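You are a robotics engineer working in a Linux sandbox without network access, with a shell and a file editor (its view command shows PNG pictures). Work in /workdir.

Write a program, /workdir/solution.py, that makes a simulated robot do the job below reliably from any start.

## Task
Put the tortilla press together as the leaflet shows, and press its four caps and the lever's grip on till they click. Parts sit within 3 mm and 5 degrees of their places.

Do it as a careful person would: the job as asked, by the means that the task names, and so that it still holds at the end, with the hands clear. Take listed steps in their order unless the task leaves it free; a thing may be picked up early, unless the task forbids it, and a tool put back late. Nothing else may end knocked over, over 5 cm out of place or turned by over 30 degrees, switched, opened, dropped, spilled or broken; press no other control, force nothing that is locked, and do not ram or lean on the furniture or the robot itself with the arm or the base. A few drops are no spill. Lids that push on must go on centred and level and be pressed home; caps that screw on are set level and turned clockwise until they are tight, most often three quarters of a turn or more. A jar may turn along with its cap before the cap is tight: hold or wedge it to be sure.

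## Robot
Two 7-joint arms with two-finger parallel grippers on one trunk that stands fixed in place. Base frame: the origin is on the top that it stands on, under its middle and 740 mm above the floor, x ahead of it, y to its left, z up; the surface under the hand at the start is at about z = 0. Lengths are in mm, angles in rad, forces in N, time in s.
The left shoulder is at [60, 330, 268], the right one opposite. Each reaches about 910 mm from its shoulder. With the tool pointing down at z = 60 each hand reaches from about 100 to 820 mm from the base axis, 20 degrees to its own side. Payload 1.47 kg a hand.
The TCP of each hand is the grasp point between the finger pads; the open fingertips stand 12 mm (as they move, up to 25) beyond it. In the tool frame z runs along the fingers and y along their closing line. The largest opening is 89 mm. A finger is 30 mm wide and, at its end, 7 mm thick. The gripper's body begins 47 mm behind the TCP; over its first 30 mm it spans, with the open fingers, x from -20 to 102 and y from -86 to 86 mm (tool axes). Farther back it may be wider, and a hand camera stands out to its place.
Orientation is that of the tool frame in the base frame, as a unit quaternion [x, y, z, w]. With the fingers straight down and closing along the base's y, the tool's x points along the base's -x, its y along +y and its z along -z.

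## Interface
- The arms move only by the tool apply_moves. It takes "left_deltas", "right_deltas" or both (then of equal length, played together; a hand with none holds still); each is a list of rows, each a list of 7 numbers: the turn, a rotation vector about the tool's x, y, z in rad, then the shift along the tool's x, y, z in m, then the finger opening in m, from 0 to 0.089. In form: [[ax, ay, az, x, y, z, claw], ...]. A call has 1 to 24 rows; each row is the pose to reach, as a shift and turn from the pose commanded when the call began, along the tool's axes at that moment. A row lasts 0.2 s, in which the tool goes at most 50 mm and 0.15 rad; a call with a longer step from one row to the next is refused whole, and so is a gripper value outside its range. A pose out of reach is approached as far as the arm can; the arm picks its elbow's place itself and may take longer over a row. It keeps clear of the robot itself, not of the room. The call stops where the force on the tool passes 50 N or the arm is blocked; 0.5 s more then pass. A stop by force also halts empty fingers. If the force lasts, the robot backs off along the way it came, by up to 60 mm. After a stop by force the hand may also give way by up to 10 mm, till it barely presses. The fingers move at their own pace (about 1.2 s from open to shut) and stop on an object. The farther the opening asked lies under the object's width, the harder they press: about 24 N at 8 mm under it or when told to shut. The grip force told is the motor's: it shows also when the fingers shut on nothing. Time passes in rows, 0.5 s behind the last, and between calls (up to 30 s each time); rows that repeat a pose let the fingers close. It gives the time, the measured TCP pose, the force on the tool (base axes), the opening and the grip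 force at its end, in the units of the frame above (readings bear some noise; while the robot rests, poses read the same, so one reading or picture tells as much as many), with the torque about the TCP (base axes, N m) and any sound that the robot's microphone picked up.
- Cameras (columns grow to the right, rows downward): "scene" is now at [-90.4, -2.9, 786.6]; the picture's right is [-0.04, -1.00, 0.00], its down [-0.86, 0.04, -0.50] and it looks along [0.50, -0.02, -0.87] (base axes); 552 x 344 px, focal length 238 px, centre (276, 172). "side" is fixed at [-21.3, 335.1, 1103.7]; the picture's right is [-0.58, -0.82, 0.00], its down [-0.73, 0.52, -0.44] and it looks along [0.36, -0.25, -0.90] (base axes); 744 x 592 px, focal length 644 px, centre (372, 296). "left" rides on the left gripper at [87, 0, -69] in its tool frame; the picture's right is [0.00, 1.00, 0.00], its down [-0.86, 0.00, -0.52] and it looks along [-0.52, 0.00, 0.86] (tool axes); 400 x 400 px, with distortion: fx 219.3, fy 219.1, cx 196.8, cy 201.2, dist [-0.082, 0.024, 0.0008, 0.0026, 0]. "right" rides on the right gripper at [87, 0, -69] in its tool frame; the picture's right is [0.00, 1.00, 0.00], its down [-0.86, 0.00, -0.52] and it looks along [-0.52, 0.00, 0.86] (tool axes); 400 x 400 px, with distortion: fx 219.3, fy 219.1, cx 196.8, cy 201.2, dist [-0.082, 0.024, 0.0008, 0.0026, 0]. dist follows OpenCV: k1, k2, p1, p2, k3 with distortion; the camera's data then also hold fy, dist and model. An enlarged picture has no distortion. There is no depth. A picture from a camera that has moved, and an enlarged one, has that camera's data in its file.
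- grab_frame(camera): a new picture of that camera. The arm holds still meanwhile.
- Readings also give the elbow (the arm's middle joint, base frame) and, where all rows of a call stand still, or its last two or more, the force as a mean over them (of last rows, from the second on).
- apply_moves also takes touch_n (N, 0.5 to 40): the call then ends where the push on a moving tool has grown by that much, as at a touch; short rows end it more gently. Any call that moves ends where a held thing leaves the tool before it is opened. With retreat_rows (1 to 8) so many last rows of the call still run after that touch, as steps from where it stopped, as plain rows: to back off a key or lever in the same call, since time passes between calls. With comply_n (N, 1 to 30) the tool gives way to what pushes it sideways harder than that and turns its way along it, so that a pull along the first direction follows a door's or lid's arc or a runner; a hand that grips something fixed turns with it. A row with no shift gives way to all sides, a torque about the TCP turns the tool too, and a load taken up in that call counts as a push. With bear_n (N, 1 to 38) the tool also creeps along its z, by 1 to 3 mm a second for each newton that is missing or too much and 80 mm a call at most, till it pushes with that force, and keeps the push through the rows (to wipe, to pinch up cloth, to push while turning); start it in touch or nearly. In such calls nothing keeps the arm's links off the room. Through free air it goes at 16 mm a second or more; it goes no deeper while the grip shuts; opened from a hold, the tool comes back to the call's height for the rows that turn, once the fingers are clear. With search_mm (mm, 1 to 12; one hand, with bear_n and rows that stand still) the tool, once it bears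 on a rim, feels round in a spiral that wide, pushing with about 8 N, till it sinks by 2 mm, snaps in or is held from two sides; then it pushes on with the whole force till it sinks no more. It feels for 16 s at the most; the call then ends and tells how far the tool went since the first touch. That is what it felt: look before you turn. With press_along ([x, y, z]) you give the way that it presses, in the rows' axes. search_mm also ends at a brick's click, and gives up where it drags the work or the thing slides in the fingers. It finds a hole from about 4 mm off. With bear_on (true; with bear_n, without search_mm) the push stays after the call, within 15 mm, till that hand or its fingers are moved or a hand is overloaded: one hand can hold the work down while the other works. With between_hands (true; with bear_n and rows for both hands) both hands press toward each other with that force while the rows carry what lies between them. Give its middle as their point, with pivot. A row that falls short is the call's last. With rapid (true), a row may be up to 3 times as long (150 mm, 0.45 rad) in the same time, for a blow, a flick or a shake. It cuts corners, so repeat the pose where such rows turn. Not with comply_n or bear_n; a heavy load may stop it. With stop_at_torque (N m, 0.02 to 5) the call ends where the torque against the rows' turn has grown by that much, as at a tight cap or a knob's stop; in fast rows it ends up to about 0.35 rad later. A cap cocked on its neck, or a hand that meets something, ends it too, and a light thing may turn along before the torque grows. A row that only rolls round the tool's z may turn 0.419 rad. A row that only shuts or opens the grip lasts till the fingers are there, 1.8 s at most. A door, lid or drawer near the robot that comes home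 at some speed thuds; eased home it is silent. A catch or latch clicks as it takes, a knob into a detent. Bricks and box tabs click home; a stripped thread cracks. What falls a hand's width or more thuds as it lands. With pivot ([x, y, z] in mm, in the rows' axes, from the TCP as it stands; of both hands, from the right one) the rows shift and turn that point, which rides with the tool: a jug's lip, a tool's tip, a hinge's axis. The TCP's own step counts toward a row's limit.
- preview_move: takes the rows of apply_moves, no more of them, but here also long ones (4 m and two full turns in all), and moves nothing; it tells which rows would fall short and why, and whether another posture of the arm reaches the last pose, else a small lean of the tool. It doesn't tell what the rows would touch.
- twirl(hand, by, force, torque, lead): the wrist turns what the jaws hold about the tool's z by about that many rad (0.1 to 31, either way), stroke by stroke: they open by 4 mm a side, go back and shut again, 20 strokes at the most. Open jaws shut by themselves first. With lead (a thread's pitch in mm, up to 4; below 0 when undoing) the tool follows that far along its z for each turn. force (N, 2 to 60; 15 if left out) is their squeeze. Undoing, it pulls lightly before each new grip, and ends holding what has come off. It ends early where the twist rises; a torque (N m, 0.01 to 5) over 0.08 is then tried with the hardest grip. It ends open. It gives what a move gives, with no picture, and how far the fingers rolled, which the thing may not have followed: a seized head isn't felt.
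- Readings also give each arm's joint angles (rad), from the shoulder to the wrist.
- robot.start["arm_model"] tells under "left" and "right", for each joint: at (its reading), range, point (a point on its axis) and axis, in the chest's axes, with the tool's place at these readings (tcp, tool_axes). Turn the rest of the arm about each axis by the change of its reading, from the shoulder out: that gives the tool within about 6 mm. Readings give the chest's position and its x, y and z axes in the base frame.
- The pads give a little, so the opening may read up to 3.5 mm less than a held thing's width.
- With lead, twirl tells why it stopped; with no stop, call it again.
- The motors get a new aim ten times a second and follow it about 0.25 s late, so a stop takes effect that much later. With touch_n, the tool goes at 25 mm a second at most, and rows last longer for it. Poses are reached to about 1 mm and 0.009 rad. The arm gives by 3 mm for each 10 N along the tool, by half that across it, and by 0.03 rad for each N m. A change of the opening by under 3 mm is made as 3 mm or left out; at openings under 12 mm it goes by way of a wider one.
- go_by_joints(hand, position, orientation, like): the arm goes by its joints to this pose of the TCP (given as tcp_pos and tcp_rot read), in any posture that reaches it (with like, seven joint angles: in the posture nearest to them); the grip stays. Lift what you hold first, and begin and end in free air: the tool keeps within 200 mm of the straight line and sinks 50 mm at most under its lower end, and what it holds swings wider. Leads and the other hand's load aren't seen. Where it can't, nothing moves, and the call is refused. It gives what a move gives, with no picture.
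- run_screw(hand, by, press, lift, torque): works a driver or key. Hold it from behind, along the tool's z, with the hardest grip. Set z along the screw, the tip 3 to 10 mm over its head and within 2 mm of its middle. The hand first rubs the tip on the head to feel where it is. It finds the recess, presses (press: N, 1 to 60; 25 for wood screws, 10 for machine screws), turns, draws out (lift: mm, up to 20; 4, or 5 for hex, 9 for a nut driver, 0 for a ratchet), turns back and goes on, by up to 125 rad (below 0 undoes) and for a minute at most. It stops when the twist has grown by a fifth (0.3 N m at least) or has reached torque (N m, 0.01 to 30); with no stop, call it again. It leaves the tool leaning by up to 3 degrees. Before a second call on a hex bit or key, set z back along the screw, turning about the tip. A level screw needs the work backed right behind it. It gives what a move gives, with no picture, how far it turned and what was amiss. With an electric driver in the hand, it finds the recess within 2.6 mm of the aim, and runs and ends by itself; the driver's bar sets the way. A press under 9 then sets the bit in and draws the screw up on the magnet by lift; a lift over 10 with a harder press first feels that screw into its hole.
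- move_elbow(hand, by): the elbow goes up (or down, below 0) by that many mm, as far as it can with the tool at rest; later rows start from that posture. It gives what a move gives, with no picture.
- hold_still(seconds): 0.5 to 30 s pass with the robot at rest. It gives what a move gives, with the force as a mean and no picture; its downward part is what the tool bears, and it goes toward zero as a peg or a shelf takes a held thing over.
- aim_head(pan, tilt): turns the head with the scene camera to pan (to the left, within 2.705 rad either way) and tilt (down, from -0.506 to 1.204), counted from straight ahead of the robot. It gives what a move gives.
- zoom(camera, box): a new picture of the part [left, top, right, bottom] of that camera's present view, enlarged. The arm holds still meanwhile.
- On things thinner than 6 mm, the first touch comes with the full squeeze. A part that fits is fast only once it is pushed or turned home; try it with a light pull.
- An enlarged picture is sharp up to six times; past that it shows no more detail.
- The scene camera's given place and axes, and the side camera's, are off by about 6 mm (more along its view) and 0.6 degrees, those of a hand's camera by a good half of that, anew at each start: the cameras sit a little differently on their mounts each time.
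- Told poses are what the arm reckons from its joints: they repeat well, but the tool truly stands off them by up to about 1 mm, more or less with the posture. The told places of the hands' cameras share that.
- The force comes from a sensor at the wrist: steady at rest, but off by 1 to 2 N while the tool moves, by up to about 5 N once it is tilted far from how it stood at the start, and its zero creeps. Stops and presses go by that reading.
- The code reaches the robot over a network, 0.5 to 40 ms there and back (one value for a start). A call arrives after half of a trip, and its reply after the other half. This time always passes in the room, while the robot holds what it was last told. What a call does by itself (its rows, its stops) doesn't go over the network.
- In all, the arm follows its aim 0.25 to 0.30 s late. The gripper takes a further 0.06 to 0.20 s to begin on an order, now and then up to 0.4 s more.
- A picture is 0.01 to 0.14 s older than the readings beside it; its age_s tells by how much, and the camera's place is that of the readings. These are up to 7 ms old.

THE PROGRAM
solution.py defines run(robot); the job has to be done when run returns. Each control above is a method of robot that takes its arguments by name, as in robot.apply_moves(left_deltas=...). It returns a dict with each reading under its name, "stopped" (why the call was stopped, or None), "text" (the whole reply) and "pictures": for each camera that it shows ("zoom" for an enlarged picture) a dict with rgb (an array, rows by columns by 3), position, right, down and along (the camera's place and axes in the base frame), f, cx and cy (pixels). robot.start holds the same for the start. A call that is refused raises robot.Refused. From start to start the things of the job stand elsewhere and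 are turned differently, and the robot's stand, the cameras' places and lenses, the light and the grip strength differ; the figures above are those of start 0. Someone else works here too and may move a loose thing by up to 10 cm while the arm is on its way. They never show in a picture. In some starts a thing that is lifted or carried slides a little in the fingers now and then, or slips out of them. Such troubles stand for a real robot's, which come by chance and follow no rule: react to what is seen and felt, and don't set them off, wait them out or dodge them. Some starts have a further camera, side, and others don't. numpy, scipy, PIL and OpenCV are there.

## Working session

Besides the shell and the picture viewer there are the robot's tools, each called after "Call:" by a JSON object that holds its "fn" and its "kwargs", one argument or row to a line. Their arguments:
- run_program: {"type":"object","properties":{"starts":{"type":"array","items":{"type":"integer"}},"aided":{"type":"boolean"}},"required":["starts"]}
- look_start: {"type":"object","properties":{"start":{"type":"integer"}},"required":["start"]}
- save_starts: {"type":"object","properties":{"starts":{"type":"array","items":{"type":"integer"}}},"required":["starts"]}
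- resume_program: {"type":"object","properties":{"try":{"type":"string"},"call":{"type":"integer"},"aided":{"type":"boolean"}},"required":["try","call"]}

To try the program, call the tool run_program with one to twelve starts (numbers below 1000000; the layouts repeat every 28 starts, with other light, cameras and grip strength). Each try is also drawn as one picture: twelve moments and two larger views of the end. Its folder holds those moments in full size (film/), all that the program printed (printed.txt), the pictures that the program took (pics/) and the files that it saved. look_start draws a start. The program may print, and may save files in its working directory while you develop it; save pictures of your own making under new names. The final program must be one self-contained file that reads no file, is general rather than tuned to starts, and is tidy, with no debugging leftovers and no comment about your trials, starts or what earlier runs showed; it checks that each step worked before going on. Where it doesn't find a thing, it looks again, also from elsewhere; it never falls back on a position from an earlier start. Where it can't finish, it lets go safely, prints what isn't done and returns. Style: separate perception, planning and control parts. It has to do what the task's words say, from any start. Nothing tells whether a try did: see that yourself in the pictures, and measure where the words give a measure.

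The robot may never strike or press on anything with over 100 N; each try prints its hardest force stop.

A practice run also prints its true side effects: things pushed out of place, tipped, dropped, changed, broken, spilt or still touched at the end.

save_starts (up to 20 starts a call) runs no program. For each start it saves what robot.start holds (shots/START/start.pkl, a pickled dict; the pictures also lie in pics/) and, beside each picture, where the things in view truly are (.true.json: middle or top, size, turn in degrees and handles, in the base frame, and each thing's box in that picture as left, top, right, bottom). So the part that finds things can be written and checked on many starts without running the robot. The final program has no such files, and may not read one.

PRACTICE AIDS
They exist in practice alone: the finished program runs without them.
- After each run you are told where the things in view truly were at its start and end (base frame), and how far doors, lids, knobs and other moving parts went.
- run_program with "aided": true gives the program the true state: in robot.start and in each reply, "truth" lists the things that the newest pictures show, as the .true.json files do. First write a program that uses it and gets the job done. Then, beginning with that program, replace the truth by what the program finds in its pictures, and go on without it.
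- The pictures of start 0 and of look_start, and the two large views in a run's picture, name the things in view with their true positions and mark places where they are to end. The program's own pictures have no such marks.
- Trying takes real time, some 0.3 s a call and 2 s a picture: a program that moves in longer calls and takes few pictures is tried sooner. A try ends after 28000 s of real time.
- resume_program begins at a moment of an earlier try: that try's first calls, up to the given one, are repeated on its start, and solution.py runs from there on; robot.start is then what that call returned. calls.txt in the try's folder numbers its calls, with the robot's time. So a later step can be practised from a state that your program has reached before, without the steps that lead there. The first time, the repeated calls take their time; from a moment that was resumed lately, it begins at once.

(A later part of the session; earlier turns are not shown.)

```bash
cd /workdir; tail -c +29001 src/3_planning.py; cat src/4_control.py
```

```text
       tools = [pose(point + 35 * Z, pointing_down(yaw)) for yaw in circle(4)]
        if len(spots) < count and all(norm(point - spot) > 70 for spot in spots) and any(
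                clearance.of_approach(tool, 45) < 2 for clearance in clearances for tool in tools):
            spots.append(point)
    return spots


def resting_goal(bench, part, tilt, spot, cost):
    """The part tilted by so many degrees and standing on the spot, at any yaw at which it has room."""
    turn = rot((Y if part.kind in ROUND else X) * rad(tilt))
    offset = turn @ part.shape.centre * [1, 1, 0] + Z * (part.shape.surface @ turn[2]).min()
    frames = [level(spot, yaw) @ pose(-offset, turn) for yaw in circle(8)]
    if part.kind in LARGE:
        frames = [frame for frame in frames if all(
            gap_between(part.at(shifted(frame, 9 * Z)), thing) > 6 for thing in bench.things(part) + SHOULDERS)]
    return Goal(frames, spot[2], cost=cost)


def resting_goals(bench, clearances, part):
    """Groups of goals at which to leave the part on the bench, from the most wanted to the least."""
    spots = free_spots(bench, clearances, part)
    for tilts in RESTING.get(part.kind, [[0]]):
        yield [resting_goal(bench, part, tilt, spot, 0.4 * rank) for tilt in tilts for rank, spot in enumerate(spots)]


def plan_move(bench, clearances, part, barred, fine, away_from=None):
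    """A transfer that leaves the part on a free spot: upright, or else so that it can be stood up next."""
    better = []
    for goals in resting_goals(bench, clearances, part):
        if away_from:
            goals = [goal for goal in goals if gap_between(part.at(goal.poses[0]), away_from) > NEIGHBOURLY + 10]
        while goals := [goal for goal in goals if goal.poses]:
            transfer = plan_transfer(clearances, part, goals, barred, fine)
            if not transfer:
                break
            left = part.at(transfer.place @ inverse(transfer.pick) @ transfer.part.pose)
            if abs(left.axis[2]) > 0.1 or plan_transfer(clearances, left, better, barred):
                return transfer
            goals = [goal._replace(poses=[frame for frame in goal.poses if sum(misfit(left, frame)[::2]) > 0.1])
                     for goal in goals]
        better += goals
    return None


def lined_up(tool, held, seat):
    """The tool pose, nearest to the given one, that puts the held part on the seat."""
    now = tool @ held.pose
    if held.kind in ROUND:
        options = [pose(seat[:3, 3], rot(swing(now[:3, 2], seat[:3, 2])) @ now[:3, :3])]
    else:
        options = [seat, seat @ level(ORIGIN, np.pi)]
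    return min(options, key=lambda frame: angle(frame[:3, 0], now[:3, 0])) @ inverse(held.pose)


def misfit(part, seat):
    """How far the part lies aside of the seat and over it, and by what angle it is turned from it."""
    own = part.at(inverse(seat) @ part.pose)
    shift = own.centre - part.shape.centre
    if part.kind in ROUND:
        turn = angle(own.axis, Z)
    else:
        flips = [level(ORIGIN, yaw) for yaw in circle(2 if part.kind == "block" else 1)]
        turn = min(norm(rotvec((frame @ flip)[:3, :3])) for frame in same_looking(own) for flip in flips)
    return norm(shift[:2]), shift[2], turn
# ======================================================================================
# Control: the robot's calls, and getting about with them
# ======================================================================================

CAMERA_LEAN = rad(31.16)
HAND_FOCAL, HAND_MIDDLE, HAND_PIXELS, HAND_BARREL = 219.3, np.array([196.8, 201.2]), 400, -0.075
GIVE = 0.3      # mm that the arm gives along the tool for each newton
# The corners of stretches that together cover the bench.
TILES = [Box((x - 160, x + 160), (y - 195, y + 195), (0, 50)).surface(400) for x in (190, 450) for y in (-330, 0, 330)]


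class Setback(Exception):
    """Something did not go as planned; the step may be tried again."""


class DeadEnd(Setback):
    """A setback that another try is not likely to get past."""


class Link:
    """Calls the robot, keeps its latest readings, and counts the clicks and pops that it hears."""

    def __init__(self, robot):
        self.robot, self.readings, self.clicks, self.pops = robot, dict(robot.start), 0, 0

    def __call__(self, control, **arguments):
        try:
            reply = getattr(self.robot, control)(**arguments)
        except self.robot.Refused as refusal:
            raise Setback(f"{control} was refused: {refusal}") from refusal
        self.readings.update(reply)
        heard = str(reply.get("heard"))
        self.clicks += "snap" in heard or "click" in heard
        self.pops += "pop" in heard
        return reply


class Head:
    """The camera on the robot's head."""

    def __init__(self, link):
        self.link, self.correction, self.calibrated = link, np.zeros(6), False

    def look(self):
        """A picture of the whole bench, and enlarged ones that together cover it."""
        self.link("aim_head", pan=0.0, tilt=1.1)
        whole = View(self.link("grab_frame", camera="scene")["pictures"]["scene"])
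        tiles = []
        for pixels in map(whole.project, TILES):
            box = np.clip([pixels.min(0), pixels.max(0)], 0, whole.size).astype(int).ravel()
            tiles.append(View(self.link("zoom", camera="scene", box=box.tolist())["pictures"]["zoom"]))
        return whole.moved(self.correction), [tile.moved(self.correction) for tile in tiles]


class Arm:
    """One arm with its gripper and camera."""

    def __init__(self, link, side):
        self.link, self.side, self.model = link, side, Kinematics(link.readings, side)
        self.aim, self.claw = self.tool, WIDE_OPEN      # the pose and the opening last asked for
        self.held = None                                # the part between the fingers, in the tool's frame
        self.trail = []                                 # the poses that it has set out from since it was parked
        self.mount = pose(CAMERA_PLACE, rot(-Y * CAMERA_LEAN) @ rot(Z * np.pi / 2))

    def reading(self, name):
        return np.array(self.link.readings[f"{self.side}_{name}"], float)

    @property
    def tool(self):
        return pose(self.reading("tcp_pos"), Rotation.from_quat(self.reading("tcp_rot")).as_matrix())

    @property
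    def joints(self):
        return self.reading("joint angles")

    @property
    def opening(self):
        return float(np.clip(self.reading("grip_width"), 0, WIDE_OPEN))

    def holds(self):
        return self.held is not None and -4.5 < self.opening - held_faces(self.held).width < 2.5

    def is_at(self, target, mm, turn):
        return norm(twist_between(self.tool, target, ORIGIN) / np.repeat([mm, turn], 3)) < 1

    def rows(self, target, step, rests=0):
        change = inverse(self.aim) @ target
        turn, shift = rotvec(change[:3, :3]), change[:3, 3]
        count = int(np.clip(np.ceil(max(norm(shift) / step, norm(turn) / 0.12)), 1, 24 - rests))
        shares = np.minimum(np.arange(1, count + rests + 1) / count, 1)
        return {f"{self.side}_deltas": [[*map(float, np.r_[share * turn, share * shift / 1000]), self.claw / 1000]
                                        for share in shares]}

    def reaches(self, target):
        """Whether the arm can go straight to the target from here."""
        return "fall short" not in self.link("preview_move", **self.rows(target, 30))["text"]

    def move(self, target, step=30, rests=0, loaded=False, **options):
        """Goes straight to the target, by at most `step` mm a row; tells why it was stopped, if it was."""
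        stopped = self.link("apply_moves", **self.rows(target, step, rests), **options).get("stopped")
        if stopped:
            way, gone = (end[:3, 3] - self.aim[:3, 3] for end in (target, self.tool))
            target = between(self.aim, target, gone @ way / max(way @ way, 1e-6))
        self.aim = target if (loaded and not stopped) or self.is_at(target, 2.0, 0.025) else self.tool
        return stopped

    def glide(self, target, step=30, **options):
        """Goes straight through free air."""
        for _ in range(2):
            stopped = self.move(target, step, **options)
            if stopped:
                break
            if self.is_at(target, 4, 0.05):
                return
        raise Setback(f"the {self.side} arm did not get through ({stopped or 'out of reach'})")

    def settle(self, target):
        """Goes carefully to a target close by, and corrects the pose once if it is off."""
        self.glide(target, 5, rests=1, touch_n=8)
        error = target[:3, 3] - self.tool[:3, 3]
        if norm(error[:2]) > 0.8:
            self.move(shifted(self.aim, 0.8 * error), rests=1)

    def feel_along(self, shift, step=2, force=5):
        """Goes on by the shift till it touches something; tells whether it did."""
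        return bool(self.move(shifted(self.aim, shift), step, touch_n=force))

    def bear(self, direction, most, zero):
        """Presses ever harder till something clicks or the force is reached, giving way to the sides."""
        clicks = self.link.clicks
        for _ in range(16):
            force = self.reading("force") - zero
            push = -force @ direction
            note("bear", force, self.tool[2, 3])
            if self.link.clicks > clicks or push > most - 1.5:
                break
            deeper = GIVE * np.clip(most - push, 3, 6) * direction
            if self.move(shifted(self.aim, deeper + 0.4 * GIVE * (force + push * direction)), rests=2, loaded=True):
                break

    def sweep(self, joints, target=None, splits=2):
        """Goes by the joints to this posture, in halves if the robot will not go all the way at once."""
        target = self.model.forward(joints)[0] if target is None else target
        quaternion = Rotation.from_matrix(target[:3, :3]).as_quat()
        try:
            reply = self.link("go_by_joints", hand=self.side, position=target[:3, 3].tolist(),
                              orientation=quaternion.tolist(), like=joints.tolist())
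        except Setback:
            if not splits:
                raise
            self.sweep((self.joints + joints) / 2, None, splits - 1)
            self.sweep(joints, target, splits - 1)
            return
        self.aim = target if self.is_at(target, 2.0, 0.025) else self.tool
        if reply.get("stopped"):
            raise Setback(f"the {self.side} arm was stopped on its way ({reply['stopped']})")

    def grip(self, opening):
        opening = float(np.clip(opening, 0, WIDE_OPEN))
        if opening != self.claw:
            self.claw = opening
            self.move(self.aim)

    def look(self, points):
        """An enlarged picture of the points from where the hand is."""
        self.link("hold_still", seconds=0.5)
        tool = self.tool
        own = carry(inverse(tool @ self.mount), points)
        flat = own[:, :2] / np.maximum(own[:, 2:], 20)
        pixels = HAND_MIDDLE + HAND_FOCAL * flat * (1 + HAND_BARREL * np.minimum((flat ** 2).sum(1, keepdims=True), 1))
        low, high = np.clip([pixels.min(0), pixels.max(0)], 0, HAND_PIXELS)
        half = int(np.clip((high - low).max() / 2, 34, HAND_PIXELS / 2 - 1))
        middle = np.clip((low + high) / 2, half, HAND_PIXELS - half).astype(int)
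        reply = self.link("zoom", camera=self.side, box=np.r_[middle - half, middle + half].tolist())
        return View(reply["pictures"]["zoom"], tool @ self.mount, [fingers(tool, self.opening)])


class Pilot:
    """Takes the arms about the bench, one at a time, while the other is parked."""

    def __init__(self, link, bench):
        self.bench, self.arms = bench, {side: Arm(link, side) for side in SIDES}

    def other(self, arm):
        return self.arms[SIDES[arm.side == SIDES[0]]]

    def clearance(self, arm, without=None):
        return Clearance(self.bench, arm, parked(self.other(arm)), without)

    def route(self, arm, goal):
        return plan_route(Clearance(self.bench, arm, self.other(arm)), arm, goal)

    def park(self, *arms):
        """Parks the given arms, or both. Out of a tight corner an arm first goes back the way it came."""
        for arm in arms or sorted(self.arms.values(), key=lambda arm: self.route(arm, parked(arm).tool) is None):
            home = parked(arm).tool
            if not arm.is_at(home, 20, 0.2):
                while not (route := self.route(arm, home)) and arm.trail:
                    earlier = arm.trail.pop()
                    if way_back := self.route(arm, earlier):
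                        self.follow(arm, way_back, earlier)
                self.follow(arm, route, home)
            arm.trail.clear()

    def travel(self, arm, goal, past=False):
        """Takes the arm to the goal: past the other one as that stands, or once that is parked."""
        if not past:
            self.park(self.other(arm))
        route = self.route(arm, goal)
        if route:
            arm.trail.append(arm.aim)
        self.follow(arm, route, goal)

    @staticmethod
    def follow(arm, route, goal):
        if route is None:
            raise Setback(f"there is no free way for the {arm.side} arm")
        start, end, stops = route
        if start is not arm.aim:
            arm.glide(start, 20)
        for joints in stops[:-1]:
            arm.sweep(joints)
        arm.sweep(stops[-1], end)
        if end is not goal:
            if not arm.reaches(goal):
                raise Setback(f"the {arm.side} arm cannot get down to the place")
            arm.glide(goal, touch_n=10)
```

```bash
cd /workdir; cat src/5_scout.py
```

```text
# ======================================================================================
# Finding things with the robot's cameras
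# ======================================================================================

PATCH = Shape(Box((-110, 110), (-130, 130), (0, 1)))
PATCHES = [(180, -340), (180, 340), (150, -100), (150, 100), (500, -90), (500, 110), (440, -330), (420, 330),
           (330, -80), (330, 100)]
OUTSKIRTS = [(-90, -570), (190, -570), (270, -310), (0, 460)]       # more patches, from the board's middle
# The shares of its outline that show a part beyond doubt: from afar (only a telling colour does), and from close by.
PLAIN = {"cap": 0.65, "pin": 0.65, "block": 0.65}
BORNE_OUT = {"cap": 0.5, "pin": 0.5, "block": 0.42, "grip": 0.6, "leaf": 0.33, "lever": 0.33}
CERTAIN = 0.65          # the share that is asked of the best few among many views
LEAST_SCORE = 35        # of a small part: a few mm of outline fit anywhere


def note(*words):
    pass


def about(points, margin):
    """The points, and others that lie the margin away from them."""
    return (points[::3, None] + margin * np.array([X, Y, -X, -Y])).reshape(-1, 3)


def eyes(views):
    return [view.eye for view in views]


class Scout:
    """Keeps the bench's model up to date."""

    def __init__(self, link, bench, pilot):
        self.head, self.bench, self.pilot = Head(link), bench, pilot
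        self.wanted, self.earlier = {}, []      # in a survey: how many parts to find, and those known before it
        self.doubted = []                       # places at which a close look did not find what seemed to be there
        self.patches = {}                       # the stretches of the bench to search, each with where it was last seen from
        self.seekers = itertools.cycle([None, *pilot.arms.values()])    # who looks for the base: the head, or a hand

    def views_of(self, arm, thing, count, margin, elevations=(66, 48), taken=(), wanted=None):
        """Pictures of the thing from several sides, and from others than the camera places taken so far."""
        self.pilot.park(self.pilot.other(arm))
        arm.grip(WIDE_OPEN)
        options = plan_viewpoints(self.pilot.clearance(arm, thing), thing, elevations)
        views, rays = [], [unit(thing.centre - eye) for eye in taken]
        for _ in range(min(count + 4, len(options))):
            option = next_viewpoint(options, rays, arm.tool, wanted)
            options = [other for other in options if other is not option]
            with contextlib.suppress(Setback):
                self.pilot.travel(arm, option.tool)
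                views.append(arm.look(about(thing.surface, margin)))
                rays.append(option.ray)
            if len(views) == count:
                return views
        raise Setback(f"the {arm.side} camera cannot get at the {thing.kind}")

    def look_from_hand(self, arm):
        """Like the head's look at the whole bench, but from a parked hand."""
        self.pilot.park()
        return arm.look(np.vstack(TILES)), [arm.look(tile) for tile in TILES]

    def find_furniture(self, overview, views):
        board = find_board(overview, views)
        leaflet = find_leaflet(overview, board.thing)
        note("furniture", board, leaflet)
        self.bench.board = board.thing
        self.bench.fixed = [Thing("stands", board.thing.pose), leaflet.thing]

    def find_base(self, overview, views, guesses=()):
        found = best_of(large_parts("base", overview, views, self.bench.fixed, guesses))
        if not found.thing:
            raise Setback("the base is not to be seen")
        return found.thing

    def calibrate_hand(self, arm):
        """Finds how the arm's camera sits on its mount, and the base's pose, from pictures of the base."""
        base = self.bench.base
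        views = self.views_of(arm, base, 4, 20, (72,))
        views += self.views_of(arm, base, 2, 20, (46,), eyes(views))
        start = match([base.at(turned(base.pose, Z * turn, base.centre)) for turn in rad(np.arange(-4, 5, 2))],
                      views, grid(27, 27, 0, step=3), 3.0)[0]
        parts = [part.at(start.pose @ part.pose) for part in self.bench.fitted.values()]
        found = fit(start, views, leeway((10, 10, 1), (1, 1, 5)), parts, (10, 8, 6, 4, 3, 2, *FINE),
                    all_views=MOUNT_LEEWAY)
        offset, shares = found.offsets.mean(0), [agreement(found.thing, [view], parts)[0] for view in found.views]
        note("calibrate", found, offset, np.round(shares, 2).tolist())
        if min(shares) < 0.28:
            raise Setback("the base is not where it seemed to be")
        arm.mount = arm.mount @ pose(offset[:3], rot(offset[3:]))
        self.bench.move_base(found.thing)

    def calibrate(self):
        """Finds the base, with another camera at each try, and by it how the three cameras sit."""
        look, seeker = self.head.look(), next(self.seekers)
        self.find_furniture(*look)
        seen = self.find_base(*(self.look_from_hand(seeker) if seeker else look)).pose
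        self.bench.base = Thing("base", level([*seen[:2, 3], BOARD_TOP], np.arctan2(seen[1, 0], seen[0, 0])))
        for arm in self.pilot.arms.values():
            self.calibrate_hand(arm)
        self.pilot.park()
        overview, views = self.head.look()
        change = self.bench.base.pose @ inverse(self.find_base(overview, views, [self.bench.base]).pose)
        correction = twist_between(np.eye(4), inverse(overview.pose) @ change @ overview.pose, ORIGIN)
        note("head", correction)
        if norm(correction[:3]) > 40 or norm(correction[3:]) > rad(3):
            raise Setback("the base has moved")
        self.head.correction, self.head.calibrated = correction, True
        overview, views = overview.moved(correction), [view.moved(correction) for view in views]
        self.find_furniture(overview, views)
        places = [*PATCHES, *(self.bench.board.centre[:2] + OUTSKIRTS)]
        self.patches = {Thing("bench", level([x, y, 10]), PATCH): [] for x, y in places}
        return overview, views

    def follow_base(self, overview, views):
        """Checks that the base stands where it stood, and finds it again if not."""
        base, *parts = self.bench.press()
        others = parts + self.bench.loose
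        found = track(base, seeing(views, base), LEVEL, others, grid(8, 8, 0, step=1), each_view=FIXED)
        note("follow base", found, found.thing.centre - base.centre)
        if found.share < 0.5:
            found = best_of([found, *large_parts("base", overview, views, self.bench.fixed)])
        if norm(found.thing.surface - base.surface, axis=1).max() > 2:
            self.bench.move_base(found.thing)
            self.calibrate_hand(self.nearest_arm(found.thing.centre))
            self.pilot.park()

    def survey(self, wanted, hints):
        """Finds the wanted numbers of loose parts from the head. For missing ones the hands look where they were
        last, where the hints lie, and then all over the bench."""
        self.pilot.park()
        if self.head.calibrated:
            overview, views = self.head.look()
            self.follow_base(overview, views)
        else:
            overview, views = self.calibrate()
        self.wanted, self.earlier = wanted, self.bench.loose
        self.bench.loose = [thing for thing in self.earlier if self.bench.is_on_press(thing)]
        self.collect_large(overview, views)
        self.collect_small(views)
        for guess in self.earlier + hints:
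            if self.lacks(guess.kind) and not self.known_at(guess, self.bench.loose, 22):
                self.confirm(guess)
        for arm in self.pilot.arms.values():
            if any(map(self.lacks, LARGE)):
                self.collect_large(*self.look_from_hand(arm))
        for anywhere, patch in itertools.product((False, True), self.patches):
            if any(map(self.lacks, SMALL)):
                self.collect_small(self.patch_views(patch), anywhere)
        if any(map(self.lacks, wanted)):
            self.doubted.clear()

    def nearest_arm(self, place):
        """Of the empty-handed arms, the one on the place's side."""
        free = [arm for arm in self.pilot.arms.values() if not arm.held]
        return min(free, key=lambda arm: norm(parked(arm).tool[:3, 3] - place))

    def patch_views(self, patch):
        """A picture of a stretch of the bench, from another side than the last one; none if it is out of reach."""
        with contextlib.suppress(Setback):
            arm = self.nearest_arm(patch.centre)
            views = self.views_of(arm, patch, 1, 50, (75, 55), self.patches[patch])
            self.patches[patch] = eyes(views)
            return views
        return []

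    def is_doubted(self, place):
        return not self.bench.is_within(place) or any(norm(place - old) < 25 for old in self.doubted)

    def lacks(self, kind):
        return self.wanted[kind] > sum(thing.kind == kind for thing in self.bench.loose)

    @staticmethod
    def known_at(guess, things, within):
        """The thing of the guess's kind that lies about at its place, if there is one."""
        alike = (old for old in things if old.kind == guess.kind)
        return next((old for old in alike if norm(old.centre - guess.centre) < within), None)

    def collect(self, kind, finds):
        """Takes the finds onto the bench while parts of their kind are lacking; doubtful ones after a close look."""
        while self.lacks(kind) and (found := next(finds, None)):
            if old := self.known_at(found.thing, self.earlier, 4):
                self.bench.loose.append(old)
            elif found.share > PLAIN.get(kind, 1):
                self.bench.loose.append(found.thing)
            else:
                self.confirm(found.thing)

    def collect_large(self, overview, views):
        for kind in LARGE:
            self.collect(kind, large_parts(kind, overview, views, self.bench.fixed + self.bench.press()))

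    def collect_small(self, views, anywhere=False):
        def known():
            return self.bench.things() + [MAST_FOOT]

        for kind in SMALL:
            self.collect(kind, small_parts(kind, views, known, self.is_doubted, anywhere))

    def confirm(self, guess):
        """Takes the guess onto the bench if a close look bears it out."""
        self.bench.loose.append(guess)
        with contextlib.suppress(Setback):
            self.examine(self.nearest_arm(guess.centre), guess)

    def views_from_both_ways(self, arm, thing, way):
        """Two pictures that look down along and against a level direction."""
        views = []
        for sense in (1, -1):
            views += self.views_of(arm, thing, 1, 32, taken=eyes(views), wanted=unit(sense * way * [1, 1, 0] - Z))
        return views

    def look_round(self, arm, guess, views):
        """Where just one of the views shows the part plainly, something unknown may hide it in the other.
        Gives the fit in that view and one from a further side, and the two views, if they show it beyond doubt."""
        others, reach = self.bench.things(guess), (28, 28, 15)
        alone = [recognise(guess, [view], others, (28, 28, 4), leeway((10, 10, 2), 20)) for view in views]
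        view, found = max(zip(views, alone), key=lambda pair: pair[1].score)
        note("alone", found)
        if found.share < CERTAIN:
            return None
        further = self.views_of(arm, found.thing, 2, 32, taken=eyes(views))
        found = best_of(recognise(found.thing, [view, other], others, reach) for other in further)
        note("look round", found)
        return (found, list(found.views)) if found.share > CERTAIN else None

    def inspect(self, arm, guess):
        """The best fit of a loose part in pictures from close by. The lever's height shows only from its sides,
        and which end of a lying part is open only from its ends."""
        others = self.bench.things(guess)
        if guess.kind == "lever":
            views = self.views_from_both_ways(arm, guess, 0.5 * guess.pose[:3, 1])
        else:
            views = self.views_of(arm, guess, 2, 32)
        found = recognise(guess, views, others, (24, 24, 24) if guess.kind in LARGE else (28, 28, 15))
        note("examine", found)
        if guess.kind in SMALL and found.share < BORNE_OUT[guess.kind]:
            found, views = self.look_round(arm, guess, views) or (found, views)
        if guess.kind in SLANTS and (found.share < 0.48 or (guess.kind == "lever" and found.thing.axis[2] < 0.999)):
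            aslant = recognise_aslant(guess, views, others)
            note("examine aslant", aslant)
            found = aslant if aslant.share > max(0.42, found.share - 0.05) else found
        if guess.kind in ("cap", "grip") and abs(found.thing.axis[2]) < 0.6 and found.share > 0.3:
            views += self.views_from_both_ways(arm, guess, found.thing.axis)
            found = recognise(found.thing, views, others, (4, 4, 4))
            note("examine ends", found)
        return found

    def examine(self, arm, guess):
        """Puts a close look's finding in the place of the guess, and gives it; or else drops the guess."""
        found = NOTHING
        for looker in (arm, self.pilot.other(arm)):
            with contextlib.suppress(Setback):
                found = found if found.thing or looker.held else self.inspect(looker, guess)
        self.bench.loose.remove(guess)
        if (found.share < BORNE_OUT[guess.kind] or (guess.kind in SMALL and found.score < LEAST_SCORE)
                or not self.bench.may_lie(found.thing)):
            self.doubted.append(guess.centre)
            raise Setback(f"the {guess.kind} is not to be seen where it seemed to be")
        self.bench.add(found.thing)
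        return found
```

```bash
cd /workdir; cat src/6_job.py
```

```text
# ======================================================================================
# The job
# ======================================================================================

# anchor: the step whose part carries the seat (else the base does); seat: the part's place on the anchor.
# Heights over the seat: entry, where the part begins to go in; drop, where it is planned to be let go;
# floor, which the fingers stay over. lean: how far the hand may lean there, in degrees.
# push: the most force to press the part home with; clicks: whether it clicks when it is home.
Step = collections.namedtuple("Step", "name kind anchor seat entry drop floor lean push clicks")
# spot: a frame on the face to be pressed, z up; slack: how much higher the face may lie.
Push = collections.namedtuple("Push", "spot slack force")
CAP_DEPTH = 8.7


def cap_steps(posts, name):
    return [Step(f"cap {number} on the {name} posts", "cap", None, top - CAP_DEPTH * Z, CAP_DEPTH, 0, 0, 35, 43, True)
            for number, top in enumerate(posts, 1)]


STEPS = [
    Step("thickness pin", "pin", None, PIN_HOLE - 13 * Z, 13, 7.2, 25, 20, 12, False),
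    Step("leaf", "leaf", None, 44 * Z, 22, 0, 6, 20, 0, False),
    *cap_steps(SHORT_POSTS, "short"),
    Step("wear block", "block", "leaf", 17 * Z, 12, 0, 1, 20, 0, False),
    Step("lever", "lever", None, np.array([110.0, 0, 73]), 22, 0, 0, 20, 0, False),
    *cap_steps(TALL_POSTS, "tall"),
    Step("grip", "grip", "lever", LEVER_PEG, 18, 0, 6, 35, 43, True),
]
# A push on the grip would prise the lever's axle up against its caps, so the other hand holds the lever down.
BRACE, BRACE_PUSH = np.array([-25.0, 0, 13]), 31
PRISED = STEPS[5:]
ROUNDS = 24         # of looking and acting, for one step; one that comes to a dead end counts four times
PRESSES = 3         # for one part that does not click
HOVER = 14.0        # the gap under a held part when it is lined up
NUDGES = [(0, 0), (0, 0), (1.4, 0), (-1.4, 0), (0, 1.2), (0, -1.2)]     # along the tool's x and y, try by try


class Hands:
    """Picks parts up, puts them in or down, and presses them home."""

    def __init__(self, bench, pilot):
        self.bench, self.pilot = bench, pilot
        self.barred = []        # tool poses at which an arm has failed

    def go_near(self, arm, work, shift, past=False):
        """Takes the hand to the shift from a pose to work at: past the other arm, or once that is parked."""
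        try:
            self.pilot.travel(arm, shifted(work, shift), past)
            if not arm.reaches(work):
                raise Setback(f"the {arm.side} arm cannot reach the place")
        except Setback:
            if not arm.held or arm.holds():
                self.barred.append((arm.side, work))
            raise

    def pick(self, transfer, part):
        arm, out = self.pilot.arms[transfer.side], outward(transfer.pick)
        arm.grip(transfer.opening)
        self.go_near(arm, transfer.pick, 55 * out)
        found = track(transfer.part, [arm.look(about(part.surface, 12))], leeway((2, 2, 0.2), 0.3),
                      self.bench.things(part), grid(8, 8, 0, step=0.8))
        note("before pick", found, found.thing.centre - part.centre)
        if found.share < 0.3 or norm(found.thing.centre - part.centre) > 3.5:
            raise Setback(f"the {part.kind} has moved")
        target = found.thing.pose @ inverse(transfer.part.pose) @ transfer.pick
        arm.settle(shifted(target, 30 * out))
        if arm.feel_along((target[:3, 3] - arm.tool[:3, 3]) @ out * out, 4, 6):
            arm.move(shifted(arm.aim, out))
        if arm.is_at(target, 3, 0.05):
            faces = held_faces(part.at(inverse(target) @ found.thing.pose))
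            arm.grip(faces.width - 10)
            held = inverse(arm.tool) @ found.thing.pose
            arm.held = part.at(shifted(held, -Y * carry(held, faces.middle)[1]))
            self.bench.loose.remove(part)
        note("picked", arm.opening, twist_between(target, arm.tool, ORIGIN))
        if not arm.holds():
            self.barred.append((arm.side, transfer.pick))
            raise Setback(f"the fingers did not get hold of the {part.kind}")
        out = self.pilot.clearance(arm).way_out(arm.aim, arm.opening, arm.held)
        if self.bench.is_on_press(part) and arm.feel_along(8 * out, 2, 12):
            self.barred.append((arm.side, transfer.pick))
            self.let_go(arm)
            raise Setback(f"the {part.kind} is stuck")
        arm.glide(shifted(arm.aim, 40 * out), 10)
        return arm

    def look_at_hold(self, arm, seat):
        """Finds how the held part sits in the hand now; if it does, it gives the picture, which shows the seat too."""
        if not arm.holds():
            raise Setback(f"the {arm.held.kind} has slipped out")
        part = arm.held.at(arm.tool @ arm.held.pose)
        view = arm.look(about(np.r_[part.surface, part.at(seat).surface], 35))
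        found = find_in_hand(arm.held, arm.tool, view, self.bench.things())
        held = arm.held.at(inverse(arm.tool) @ found.thing.pose)
        note("hold", found, twist_between(arm.held.pose, held.pose, held.shape.centre))
        if found.share < 0.3:
            return None
        arm.held = held
        return view

    def lower(self, arm, target, up, start, forces):
        """Lines the hand up at the start height over the target, and goes down till it touches with one of the forces
        after the other; gives the height left, or None if there was no touch."""
        arm.settle(shifted(target, start * up))
        for force in forces:
            touched = arm.feel_along(((target[:3, 3] - arm.tool[:3, 3]) @ up - 6) * up, 2, force)
            height = (arm.tool[:3, 3] - target[:3, 3]) @ up
            note("lowered", touched, height, arm.reading("force"))
            if not arm.holds():
                raise Setback(f"the {arm.held.kind} has slipped out")
            if not touched or height < 3:
                break
        return height if touched else None

    def let_go(self, arm, frame=None):
        """Opens the fingers and backs away; the part is taken to stay at the frame, or where it is."""
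        part = arm.held.at(arm.tool @ arm.held.pose if frame is None else frame)
        arm.grip(held_faces(arm.held).width + RELEASE)
        arm.held = None
        self.bench.loose.append(part)
        arm.glide(shifted(arm.aim, 40 * outward(arm.aim)), 10)
        return part

    def insert(self, arm, step, anchor, place):
        """Puts the held part on its seat, and gives it; or gives None and keeps it, if it will not go in."""
        self.go_near(arm, place, (step.entry - step.drop + HOVER) * Z)
        for nudge in NUDGES:
            view = self.look_at_hold(arm, anchor.pose @ pose(step.seat))
            if view is None:
                return None
            others = self.bench.things() + [arm.held.at(arm.tool @ arm.held.pose)]
            found = track(anchor, [view], leeway((3, 3, 0.1), (0.05, 0.05, 0.3)), others, grid(5, 5, 0, step=0.8),
                          each_view=FIXED)
            note("anchor", found, found.thing.centre - anchor.centre)
            if found.share < 0.25:
                raise Setback("the press is not where it was")
            seat = found.thing.pose @ pose(step.seat)
            target, up = lined_up(arm.aim, arm.held, seat), seat[:3, 2]
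            target = shifted(target, np.cross(up, np.cross(target[:3, :2] @ nudge, up)))
            rest = max(0.0, seat[2, 3] + step.floor - fingers(target, arm.opening).surface[:, 2].min())
            if rest > step.entry - 4 or not arm.is_at(target, 100, 0.3):
                return None
            height = self.lower(arm, target, up, step.entry + 4, (5, 11))
            if height is not None and height < rest + min(5.0, (step.entry - rest) / 2):
                if rest > 0:        # the fingertips rest on the press, and need room to open
                    arm.move(shifted(arm.aim, 1.5 * up))
                return self.let_go(arm, target @ arm.held.pose)
            arm.glide(shifted(arm.aim, (step.entry + HOVER - (height or -6)) * up), 5)
        return None

    def set_down(self, arm, place):
        """Leaves the held part on the bench, with the hand about at the place."""
        frame = place @ arm.held.pose
        self.go_near(arm, place, 30 * Z)
        self.look_at_hold(arm, frame)
        target = lined_up(arm.aim, arm.held, frame)
        if not arm.is_at(target, 100, 0.3):
            target = shifted(arm.aim, (frame[2, 3] - (arm.aim @ arm.held.pose)[2, 3]) * Z)
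        self.lower(arm, target, Z, min(20.0, arm.aim[2, 3] - target[2, 3]), (5,))
        return self.let_go(arm)

    def put_away(self, arm):
        """Leaves the held part on any free spot."""
        part = arm.held.at(arm.tool @ arm.held.pose)
        clearance = self.pilot.clearance(arm)
        for goals in resting_goals(self.bench, [clearance], part):
            place = plan_placing(clearance, arm.held, [frame for goal in goals for frame in goal.poses], self.barred)
            if place is not None:
                return self.set_down(arm, place)
        raise Setback(f"there is no place to put the {part.kind} down")

    def press(self, pushes):
        """Presses with the tips of the shut fingers. Where there are two pushes, the first lasts through the second."""
        arms, spots, up = list(self.pilot.arms.values()), [push.spot for push in pushes], pushes[-1].spot[:3, 2]
        plan = next(filter(None, (plan_presses(self.bench, arms, spots, self.barred, lean)
                                  for lean in rad([0, 18, 30]))), None)
        if plan is None:
            raise Setback("the hands cannot get at the place to press")
        for number, (arm, target) in enumerate(plan):
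            arm.grip(0)
            if len(plan) > 1 or not arm.is_at(shifted(target, 40 * up), 30, 0.15):
                self.go_near(arm, target, 40 * up, past=number > 0)
        for (arm, target), push in zip(plan, pushes):
            arm.settle(shifted(target, push.slack * up))
            zero = arm.reading("force")
            touched = arm.feel_along(-(push.slack + 5) * up, 2, 3)
            note("touch", touched, (arm.tool[:3, 3] - target[:3, 3]) @ up)
            if not touched:
                break
            arm.bear(-up, push.force, zero)
        for arm, target in plan[::-1]:
            arm.glide(shifted(target, 35 * up), 8)
        for arm, _ in plan[1:]:
            self.pilot.park(arm)

    def back_off(self):
        """After a setback: opens fingers that have lost their part, and lifts hands that are low."""
        for arm in self.pilot.arms.values():
            if arm.held and not arm.holds():
                self.bench.loose.append(self.bench.fallen(arm.held.at(arm.tool @ arm.held.pose)))
                arm.held = None
                arm.grip(arm.opening + RELEASE)
            lifted = shifted(arm.aim, 45 * (Z if arm.held else outward(arm.aim)))
            if arm.tool[2, 3] < 180 and (self.pilot.clearance(arm).in_reach(lifted)
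                                         or not self.pilot.route(arm, parked(arm).tool)):
                arm.move(lifted, 10)


class Job:
    """Puts the press together, one step after the other."""

    def __init__(self, robot):
        self.link, self.bench = Link(robot), Bench()
        self.pilot = Pilot(self.link, self.bench)
        self.scout, self.hands = Scout(self.link, self.bench, self.pilot), Hands(self.bench, self.pilot)
        self.surveyed, self.faults, self.trouble = False, {}, "it does not sit as it should"
        self.arm = self.pilot.arms["right"]                         # the arm that worked last
        self.clicked, self.presses = set(), collections.Counter()   # by step, since its part was picked up
        self.retried = False                                        # whether the held part has had a second try

    def holder(self):
        return next((arm for arm in self.pilot.arms.values() if arm.held), None)

    def open_steps(self):
        return [step for step in STEPS if step.name not in self.bench.fitted]

    def wanted(self):
        """How many parts of each kind should lie loose."""
        kinds = collections.Counter(step.kind for step in self.open_steps())
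        return kinds - collections.Counter(arm.held.kind for arm in self.pilot.arms.values() if arm.held)

    def anchor(self, step):
        return self.bench.on_base(self.bench.fitted[step.anchor]) if step.anchor else self.bench.base

    def seat(self, step):
        return self.anchor(step).pose @ pose(step.seat)

    def goal(self, step):
        seat = self.seat(step)
        turns = circle(12 if step.kind in ROUND else 2 if step.kind == "block" else 1)
        frames = [shifted(seat, step.drop * Z) @ level(ORIGIN, turn) for turn in turns]
        return Goal(frames, seat[2, 3] + step.floor, rad(step.lean))

    def clearances(self, part):
        return [self.pilot.clearance(arm, part) for arm in (self.arm, self.pilot.other(self.arm))]

    def neighbours(self, part, within):
        """The small parts near this one, the nearest first."""
        gaps = {thing: gap_between(thing, part) for thing in self.bench.loose
                if thing is not part and thing.kind not in LARGE}
        return sorted((thing for thing in gaps if gaps[thing] < within), key=gaps.get)

    def plan_straight(self, step, part):
        return plan_transfer(self.clearances(part), part, [self.goal(step)], self.hands.barred)

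    def plan_next(self, step, part):
        """The part to take next, how, and whether it then goes to its seat. A part that cannot go straight there
        is first stood on a free spot; one that cannot be taken at all is first rid of a neighbour."""
        transfer = self.plan_straight(step, part)
        if transfer:
            return part, transfer, True
        for fine, taken in itertools.product((False, True), [part, *self.neighbours(part, NEIGHBOURLY)]):
            transfer = plan_move(self.bench, self.clearances(taken), taken, self.hands.barred, fine,
                                 None if taken is part else part)
            if transfer:
                return taken, transfer, False
        return None, None, False

    def fetch(self, step, part):
        for neighbour in self.neighbours(part, 30 if self.plan_straight(step, part) else NEIGHBOURLY):
            self.scout.examine(self.arm, neighbour)
        taken, transfer, straight = self.plan_next(step, part)
        note("plan", taken, transfer, straight)
        if not transfer:
            self.hands.barred.clear()
            raise DeadEnd(f"there is no way to take the {part.kind}")
        self.clicked.discard(step.name)
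        self.presses[step.name], self.retried = 0, False
        self.arm = self.hands.pick(transfer, taken)
        if straight:
            self.deliver(self.arm, step, transfer.place)
        else:
            self.hands.set_down(self.arm, transfer.place)

    def deliver(self, arm, step, place=None):
        """Puts the held part on its seat, or else down again."""
        if place is None and arm.held.kind == step.kind:
            place = plan_placing(self.pilot.clearance(arm), arm.held, self.goal(step).poses, self.hands.barred)
        clicks = self.link.clicks
        part = None if place is None else self.hands.insert(arm, step, self.anchor(step), place)
        if part is None:
            self.hands.put_away(arm)
            self.surveyed = False
        elif self.link.clicks > clicks:
            self.clicked.add(step.name)
        elif step.clicks:
            self.press(step, part)

    def press(self, step, part):
        pushes = [Push(part.pose @ pose(Z * part.shape.high[2]), step.entry + 2, step.push)]
        if step.anchor == "lever":
            pushes.insert(0, Push(self.anchor(step).pose @ pose(BRACE), 8, BRACE_PUSH))
        clicks = self.link.clicks
        try:
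            self.hands.press(pushes)
            self.presses[step.name] += 1
        finally:
            if self.link.clicks > clicks:
                self.clicked.add(step.name)

    def check(self, step, found):
        """Notes the part as fitted if it sits as it should; tells whether it lies over its seat at least."""
        part, anchor = found.thing, self.anchor(step)
        if misfit(part, self.seat(step))[0] > 8:
            return False
        seen = fit(anchor, found.views, leeway((3, 3, 0.5), (0.1, 0.1, 0.5)), self.bench.things(), each_view=FIXED)
        seat = (seen.thing if seen.share > 0.3 else anchor).pose @ pose(step.seat)
        aside, over, turn = misfit(part, seat)
        shift, presses = carry(inverse(seat), part.centre) - part.shape.centre, self.presses[step.name]
        home = not step.clicks or step.name in self.clicked or (presses >= 2 and over < 0.5)
        note("check", seen, aside, over, np.degrees(turn), home, shift)
        sits = aside < 3 and -5 < over < (2 if step.push else 2.5) and turn < rad(8 if step.kind == "block" else 4.5)
        if step.name in self.clicked or (sits and (home or presses >= PRESSES)):
            if not home:
                self.faults[step.name] = "it did not click"
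            self.bench.loose.remove(part)
            frame = inverse(self.bench.base.pose) @ self.seat(step) @ pose(shift * [1, 1, 0])
            self.bench.fitted[step.name] = part.at(frame)
        return aside < 4 and -5 < over < step.entry - 2 and turn < rad(15)

    def advance(self, step):
        """Looks at how things stand, and does the next thing that the step needs."""
        if not self.surveyed:
            self.hands.back_off()
            hints = [Thing(step.kind, self.seat(step))] if self.scout.head.calibrated else []
            self.scout.survey(self.wanted(), hints)
            self.surveyed = True
        if self.holder():
            self.arm, self.retried = self.holder(), not self.retried
            return self.deliver(self.arm, step) if self.retried else self.hands.put_away(self.arm)
        guesses = [thing for thing in self.bench.loose if thing.kind == step.kind]
        if not guesses:
            raise DeadEnd(f"the {step.kind} is not to be seen")
        guess = min(guesses, key=lambda thing: norm(thing.centre - self.seat(step)[:3, 3]))
        if misfit(guess, self.seat(step))[0] > 8:
            transfer = self.plan_straight(step, guess)
            self.arm = self.pilot.arms[transfer.side if transfer else SIDES[bool(guess.centre[1] < 0)]]
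        found = self.scout.examine(self.arm, guess)
        over_seat = self.check(step, found)
        if step.name in self.bench.fitted:
            return None
        if over_seat and step.push and self.presses[step.name] < PRESSES:
            return self.press(step, found.thing)
        return self.fetch(step, found.thing)

    def reopen(self, step):
        """Takes a step as not done, so that its part is looked at again."""
        if step.name in self.bench.fitted:
            self.bench.loose.append(self.bench.on_base(self.bench.fitted.pop(step.name)))
        self.clicked.discard(step.name)
        self.presses[step.name] = 0

    def withdraw(self):
        """Leaves the hands empty and clear of the work."""
        for _ in range(3):
            with contextlib.suppress(Setback):
                self.hands.back_off()
                if self.holder():
                    self.hands.put_away(self.holder())
                self.pilot.park()
                return

    def work(self):
        rounds = collections.Counter()
        while self.open_steps() and rounds[self.open_steps()[0].name] < ROUNDS:
            step, pops = self.open_steps()[0], self.link.pops
            rounds[step.name] += 1
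            note("STEP", step.name)
            try:
                self.advance(step)
            except Exception as setback:
                note("SETBACK", setback)
                self.surveyed, self.trouble = False, str(setback)
                rounds[step.name] += 3 * isinstance(setback, DeadEnd)
            if self.link.pops > pops:
                for loosened in PRISED:
                    self.reopen(loosened)

    def do(self):
        self.work()
        self.withdraw()
        for step in self.open_steps():
            self.faults[step.name] = self.trouble if step is self.open_steps()[0] else "not begun"
        faults = [f"Not done: {name} ({why})" for name, why in self.faults.items()]
        print("\n".join(faults) or "The press is put together.")


def run(robot):
    Job(robot).do()
```

```bash
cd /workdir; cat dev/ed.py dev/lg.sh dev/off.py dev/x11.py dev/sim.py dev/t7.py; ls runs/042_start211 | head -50
```

```text
P,L,C,S,J,G=['/workdir/src/%s.py'%n for n in ('2_perception','3_planning','4_control','5_scout','6_job','1_geometry')]
def sub(p, old, new, count=1):
    s=open(p).read(); assert old in s, (p, old[:60]); open(p,'w').write(s.replace(old,new,count))
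def between(p, a, b, new):
    s=open(p).read(); i=s.index(a); j=s.index(b,i) if b else len(s); open(p,'w').write(s[:i]+new+s[j:])
#!/bin/bash
# lg.sh RUN T0 T1 [width]
awk -v a=$2 -v b=$3 '{t=substr($1,2)+0} /^t[0-9]/ && t>=a && t<=b' /workdir/runs/$1/log.txt | grep -vE " (bear|furniture|head|anchor) " | sed -E 's/ +/ /g; s/\[ /[/g; s/ yaw [-0-9.]+ tilt 0\.[0-9]@[-0-9]+/ up/; s/stopped//g' | cut -c1-${4:-150}
exec(open('/workdir/dev/sim.py').read().split("if __na"+"me__")[0])
def lv(run,n):
    d=pickle.load(open('/workdir/runs/%s/v%03d.pkl'%(run.split('/')[-1],n),'rb')); return View(d['pic'],d['pose'],[fingers(d['tool'],d['opening'])])
def lh(run,n):
    d=pickle.load(open('/workdir/runs/%s/h%03d.pkl'%(run,n),'rb')); v=[View(p) for p in d]; return v[0],v[1:]
def ls(run,calls=0):
    fs=sorted(glob.glob('/workdir/runs/%s/state*.pkl'%run)); return load_state([f for f in fs if int(f[-8:-4])>=calls][0])
# practice only: lets parts fall on their way, to exercise the recovery
DROPS=dict(pin=2,cap=1,block=1,grip=3,leaf=1,lever=1)
def main(job):
    rng=np.random.default_rng(int(abs(job.link.readings['left_tcp_pos'][0])*10)); done=collections.Counter()
    _go=Hands.go_near
    def go_near(self,arm,work,shift,past=False):
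        k=arm.held and arm.held.kind; key=(k,job.open_steps()[0].name)
        if k in DROPS and done[key]<DROPS[k] and arm.holds():
            route=self.pilot.route(arm,shifted(work,shift))
            if route:
                done[key]+=1
                a,b=route[0],route[1]; share=rng.uniform(0.05,0.9); goal=between(a,b,share)
                goal=shifted(goal,Z*max(0,min(a[2,3],b[2,3])-goal[2,3]))
                try: self.pilot.travel(arm,goal)
                except Setback: pass
                way=unit((b[:3,3]-a[:3,3])*[1,1,0]+1e-6); step=rng.uniform(8,30); c=self.pilot.clearance(arm)
                ok=all(c.of_posture(shifted(arm.aim,way*step*n),arm.opening+14,5,arm.held)<np.inf for n in (1,2,3,4))
                end=shifted(arm.aim,way*step*4*ok); rows=arm.rows(end,step+.01)
                arm.claw=arm.opening+14
                for r in list(rows.values())[0][ok:]: r[6]=arm.claw/1000
                job.link('apply_moves',**rows); arm.aim=arm.tool; job.link('hold_still',seconds=3)
                r=job.link('grab_frame',camera='side' if 'side' in job.link.robot.start['pictures'] else 'scene')
                note('DROPPED',k,'from',(arm.tool@arm.held.pose)[:3,3].round(),'v',round(step*5*ok),[(t['centre'],t['tilt']) for t in r.get('truth',[]) if KIND.get(t['name'])==k and k!='cap'])
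                raise Setback('dropped')
        return _go(self,arm,work,shift,past)
    Hands.go_near=go_near
    DEV['sb']=[0]*9
    job.do(); note('END', job.faults, 'cpu', time.process_time())
# kinematic dry run of the planner on saved starts (no pictures)
exec(open('/workdir/dev/lib.py').read())
import json,os
def setup(n):
    d=pickle.load(open(f'/workdir/shots/{n}/start.pkl','rb'))
    class R: start=d; Refused=KeyError
    job=Job(R); rows=[l for l in open('/workdir/dev/tab.txt').read().split('--- ')[1:] if l.split()[0]==str(n)][0].split('\n')[1:]
    import re
    b=job.bench; job.tilts=[]
    for l in rows:
        if not l.strip(): continue
        name=l[:18].strip(); v=[float(x) for x in re.findall(r'-?\d+\.?\d*',l[18:])]
        t=from_truth(dict(name=name,centre=v[:3],yaw=v[6])); t.tilt=v[7]
        if t.kind in ROUND and v[7]>80: t=t.at(turned(t.pose,t.pose[:3,0]*rad(v[7])*(1 if n!=2 else -1),t.centre))
        if t.kind=='board': b.board=t
        elif t.kind=='leaflet': b.fixed.append(t)
        elif t.kind=='base': b.base=t
        else: b.loose.append(t)
    b.fixed.append(Thing('stands',b.board.pose))
    return job
def load_state(path):
    d=pickle.load(open(path,'rb'))
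    class R: start=d['readings']; Refused=KeyError
    job=Job(R); b=job.bench; T=lambda x:x and Thing(*x)
    b.base,b.board,b.fixed,b.loose,b.fitted=T(d['base']),T(d['board']),list(map(T,d['fixed'])),list(map(T,d['loose'])),{k:T(v) for k,v in d['fitted'].items()}
    for s,a in job.pilot.arms.items(): a.mount,a.held,a.aim,a.claw=d['mounts'][s],T(d['held'][s]),d['aim'][s],d['claw'][s]
    job.hands.barred=d['barred']
    return job
def teleport(arm,tool,opening=None):
    r=arm.link.readings; s=arm.side; r[s+'_tcp_pos']=tool[:3,3]; r[s+'_tcp_rot']=Rotation.from_matrix(tool[:3,:3]).as_quat(); r[s+'_joint angles']=arm.model.solve(tool); arm.aim=tool
    if opening is not None: r[s+'_grip_width']=opening
def hop(job,arm,goal,tag,out):
    if plan_route(job.pilot.clearance(arm),arm,goal) is None: out.append('NOROUTE-'+tag)
    teleport(arm,goal)
if __name__=='__main__':
  cv2.setNumThreads(1)
  for n in sys.argv[1:]:
    job=setup(int(n)) if n.isdigit() else load_state(n); b=job.bench; out=[]; t0=time.time()
    for step in STEPS[:int(os.environ.get('NS',9))]:
      for k in range(7):
        gs=[t for t in b.loose if t.kind==step.kind]
        if not gs: out.append(step.kind+':missing'); break
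        g=min(gs,key=lambda t:norm(t.centre-job.seat(step)[:3,3]))
        part,tr,st=job.plan_next(step,g)
        if not tr: out.append('%s:NONE%s'%(step.kind,g.centre[:2].round())); b.loose.remove(g); break
        out.append('%s%s%s%.0f/%.0f/%.0f'%(part.kind[:3],':' if st else '>',tr.side[0],tr.cost,np.degrees(angle(tr.pick[:3,2],-Z)),np.degrees(angle(tr.place[:3,2],-Z))))
        arm=job.arm=job.pilot.arms[tr.side]; [teleport(a,parked(a).tool,89) for a in job.pilot.arms.values()]
        vp=plan_viewpoints(job.pilot.clearance(arm,part),part,(66,48))
        if len(vp)<2: out.append('NOVIEW')
        else: hop(job,arm,vp[0].tool,'view',out)
        teleport(arm,arm.aim,tr.opening); hop(job,arm,shifted(tr.pick,55*outward(tr.pick)),'pick',out)
        b.loose.remove(part); arm.held=part.at(inverse(tr.pick)@tr.part.pose); teleport(arm,shifted(tr.pick,40*outward(tr.pick)),held_faces(arm.held).width)
        hop(job,arm,shifted(tr.place,Z*(step.entry-step.drop+HOVER if st else 30)),'place',out)
        new=part.at(tr.place@arm.held.pose); arm.held=None
        if st: break
        tl=np.degrees(angle(new.axis,Z)); want=0 if tl<50 else 90 if tl<135 else 180
        if new.kind in ROUND and abs(tl-want)>5:
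            low=new.surface[:,2].min(); new=new.at(turned(new.pose,unit(np.cross(Z,new.axis))*rad(want-tl),new.centre)); new=new.at(shifted(new.pose,Z*(low-new.surface[:,2].min())))
        out[-1]+='(%.0f@%.0f,%.0f)'%(tl,*new.centre[:2]); b.loose.append(new)
      if step.push:
        P=Thing(step.kind,job.seat(step)); b.loose.append(P); sp=[P.pose@pose(Z*P.shape.high[2])]
        if step.anchor=='lever': sp.insert(0,job.anchor(step).pose@pose(BRACE))
        pl=next(filter(None,(plan_presses(b,list(job.pilot.arms.values()),sp,[],l) for l in rad([0,18,30]))),None); b.loose.remove(P)
        out.append('P'+(''.join(a.side[0]+'%.0f'%np.degrees(angle(t[:3,2],-Z)) for a,t in pl) if pl else 'NONE'))
      b.fitted[step.name]=Thing(step.kind,inverse(b.base.pose)@job.seat(step))
    print(n,' '.join(out),'%.0fs'%(time.time()-t0),flush=True)
exec(open('/workdir/dev/sim.py').read().split("if __name__")[0]); cv2.setNumThreads(1)
def why(c,tool,opening,held=None):
    q=c.model.solve(tool)
    if q is None: return 'IK'
    B=c.model.balls(q)
    if c.of_links(B)==np.inf:
        mv=c.model.links>2; b,r=B[mv],c.model.radii[mv]
        g={t.kind:(t.distance(b,100)-r).min() for t in c.things+c.robot}; g['wall']=(c.to_walls(b)-r).min(); g['floor']=(b[:,2]-r).min()
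        k=min(g,key=g.get); return 'L-'+(k if g[k]<8 else 'arm')
    for m,least in ((Thing('hand',tool),5),(fingers(tool,opening),1))+(((held.at(tool@held.pose),1),) if held else ()):
        near,far=c.gaps(m,B,0)
        if near.min()<least: return m.kind[0]+'-'+(['floor','wall']+[t.kind for t in c.things])[near.argmin()]
        if far.min()<10: return m.kind[0]+'-'+['arms','mast','ohand','ofing'][far.argmin()]
    return None
def report(job,part):
    for G,(side,arm) in itertools.product(grasps_of(part.kind,False),job.pilot.arms.items()):
        c=job.pilot.clearance(arm,part); cnt=collections.Counter(); ok=[]
        for fr in same_looking(part):
            cost=G.costs+G.rate(fr,part.surface[:,2].min(),MOST_LEAN); o=np.argsort(cost); o=o[np.isfinite(cost[o])]
            seen=set()
            for i in o:
                T=fr@G.tools[i]; key=int(G.turns[i])
                if key in seen: continue
                seen.add(key)
                for d in (0,20,55,110):
                    w=why(c,shifted(T,d*outward(T)),G.width+7)
                    if w: cnt['%s@%d'%(w,d)]+=1; break
                else: ok.append((key,round(np.degrees(angle(T[:3,2],-Z))),round(c.of_approach(T,G.width+7),1)))
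        print(side,cnt.most_common(7),'OK',sorted(ok,key=lambda o:o[1])[:8])
if __name__=='__main__':
    for n in sys.argv[2:]:
        job=setup(int(n)) if n.isdigit() else load_state(n); part=[t for t in job.bench.loose if t.kind==sys.argv[1]][0]; print(n,tell(part),np.round(free_spots(job.bench,job.clearances(part),part))); report(job,part)
calls.txt
film
film.png
fit001_v0_furniture.jpg
fit002_v0_furniture.jpg
fit003_v0_large.jpg
fit004_v6_calibrate.jpg
fit005_v12_calibrate.jpg
fit006_v12_large.jpg
fit007_v12_furniture.jpg
fit008_v12_furniture.jpg
fit009_v12_large.jpg
fit010_v14_examine.jpg
fit011_v14_large.jpg
fit012_v16_examine.jpg
fit013_v16_spot.jpg
fit014_v16_spot.jpg
fit015_v16_spot.jpg
fit016_v16_spot.jpg
fit017_v16_spot.jpg
fit018_v16_spot.jpg
fit019_v18_examine.jpg
fit020_v18_spot.jpg
fit021_v20_examine.jpg
fit022_v22_examine.jpg
fit023_v24_examine.jpg
fit024_v25_before_pick.jpg
fit025_v25_follow_base.jpg
fit026_v25_large.jpg
fit027_v25_large.jpg
fit028_v25_spot.jpg
fit029_v25_spot.jpg
fit030_v25_spot.jpg
fit031_v25_spot.jpg
fit032_v25_spot.jpg
fit033_v25_spot.jpg
fit034_v27_examine.jpg
fit035_v27_alone.jpg
fit036_v27_follow_base.jpg
fit037_v27_large.jpg
fit038_v27_large.jpg
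fit039_v27_spot.jpg
fit040_v27_spot.jpg
fit041_v27_spot.jpg
fit042_v27_spot.jpg
fit043_v27_spot.jpg
fit044_v27_spot.jpg
fit045_v29_examine.jpg
fit046_v29_spot.jpg
fit047_v31_examine.jpg
```

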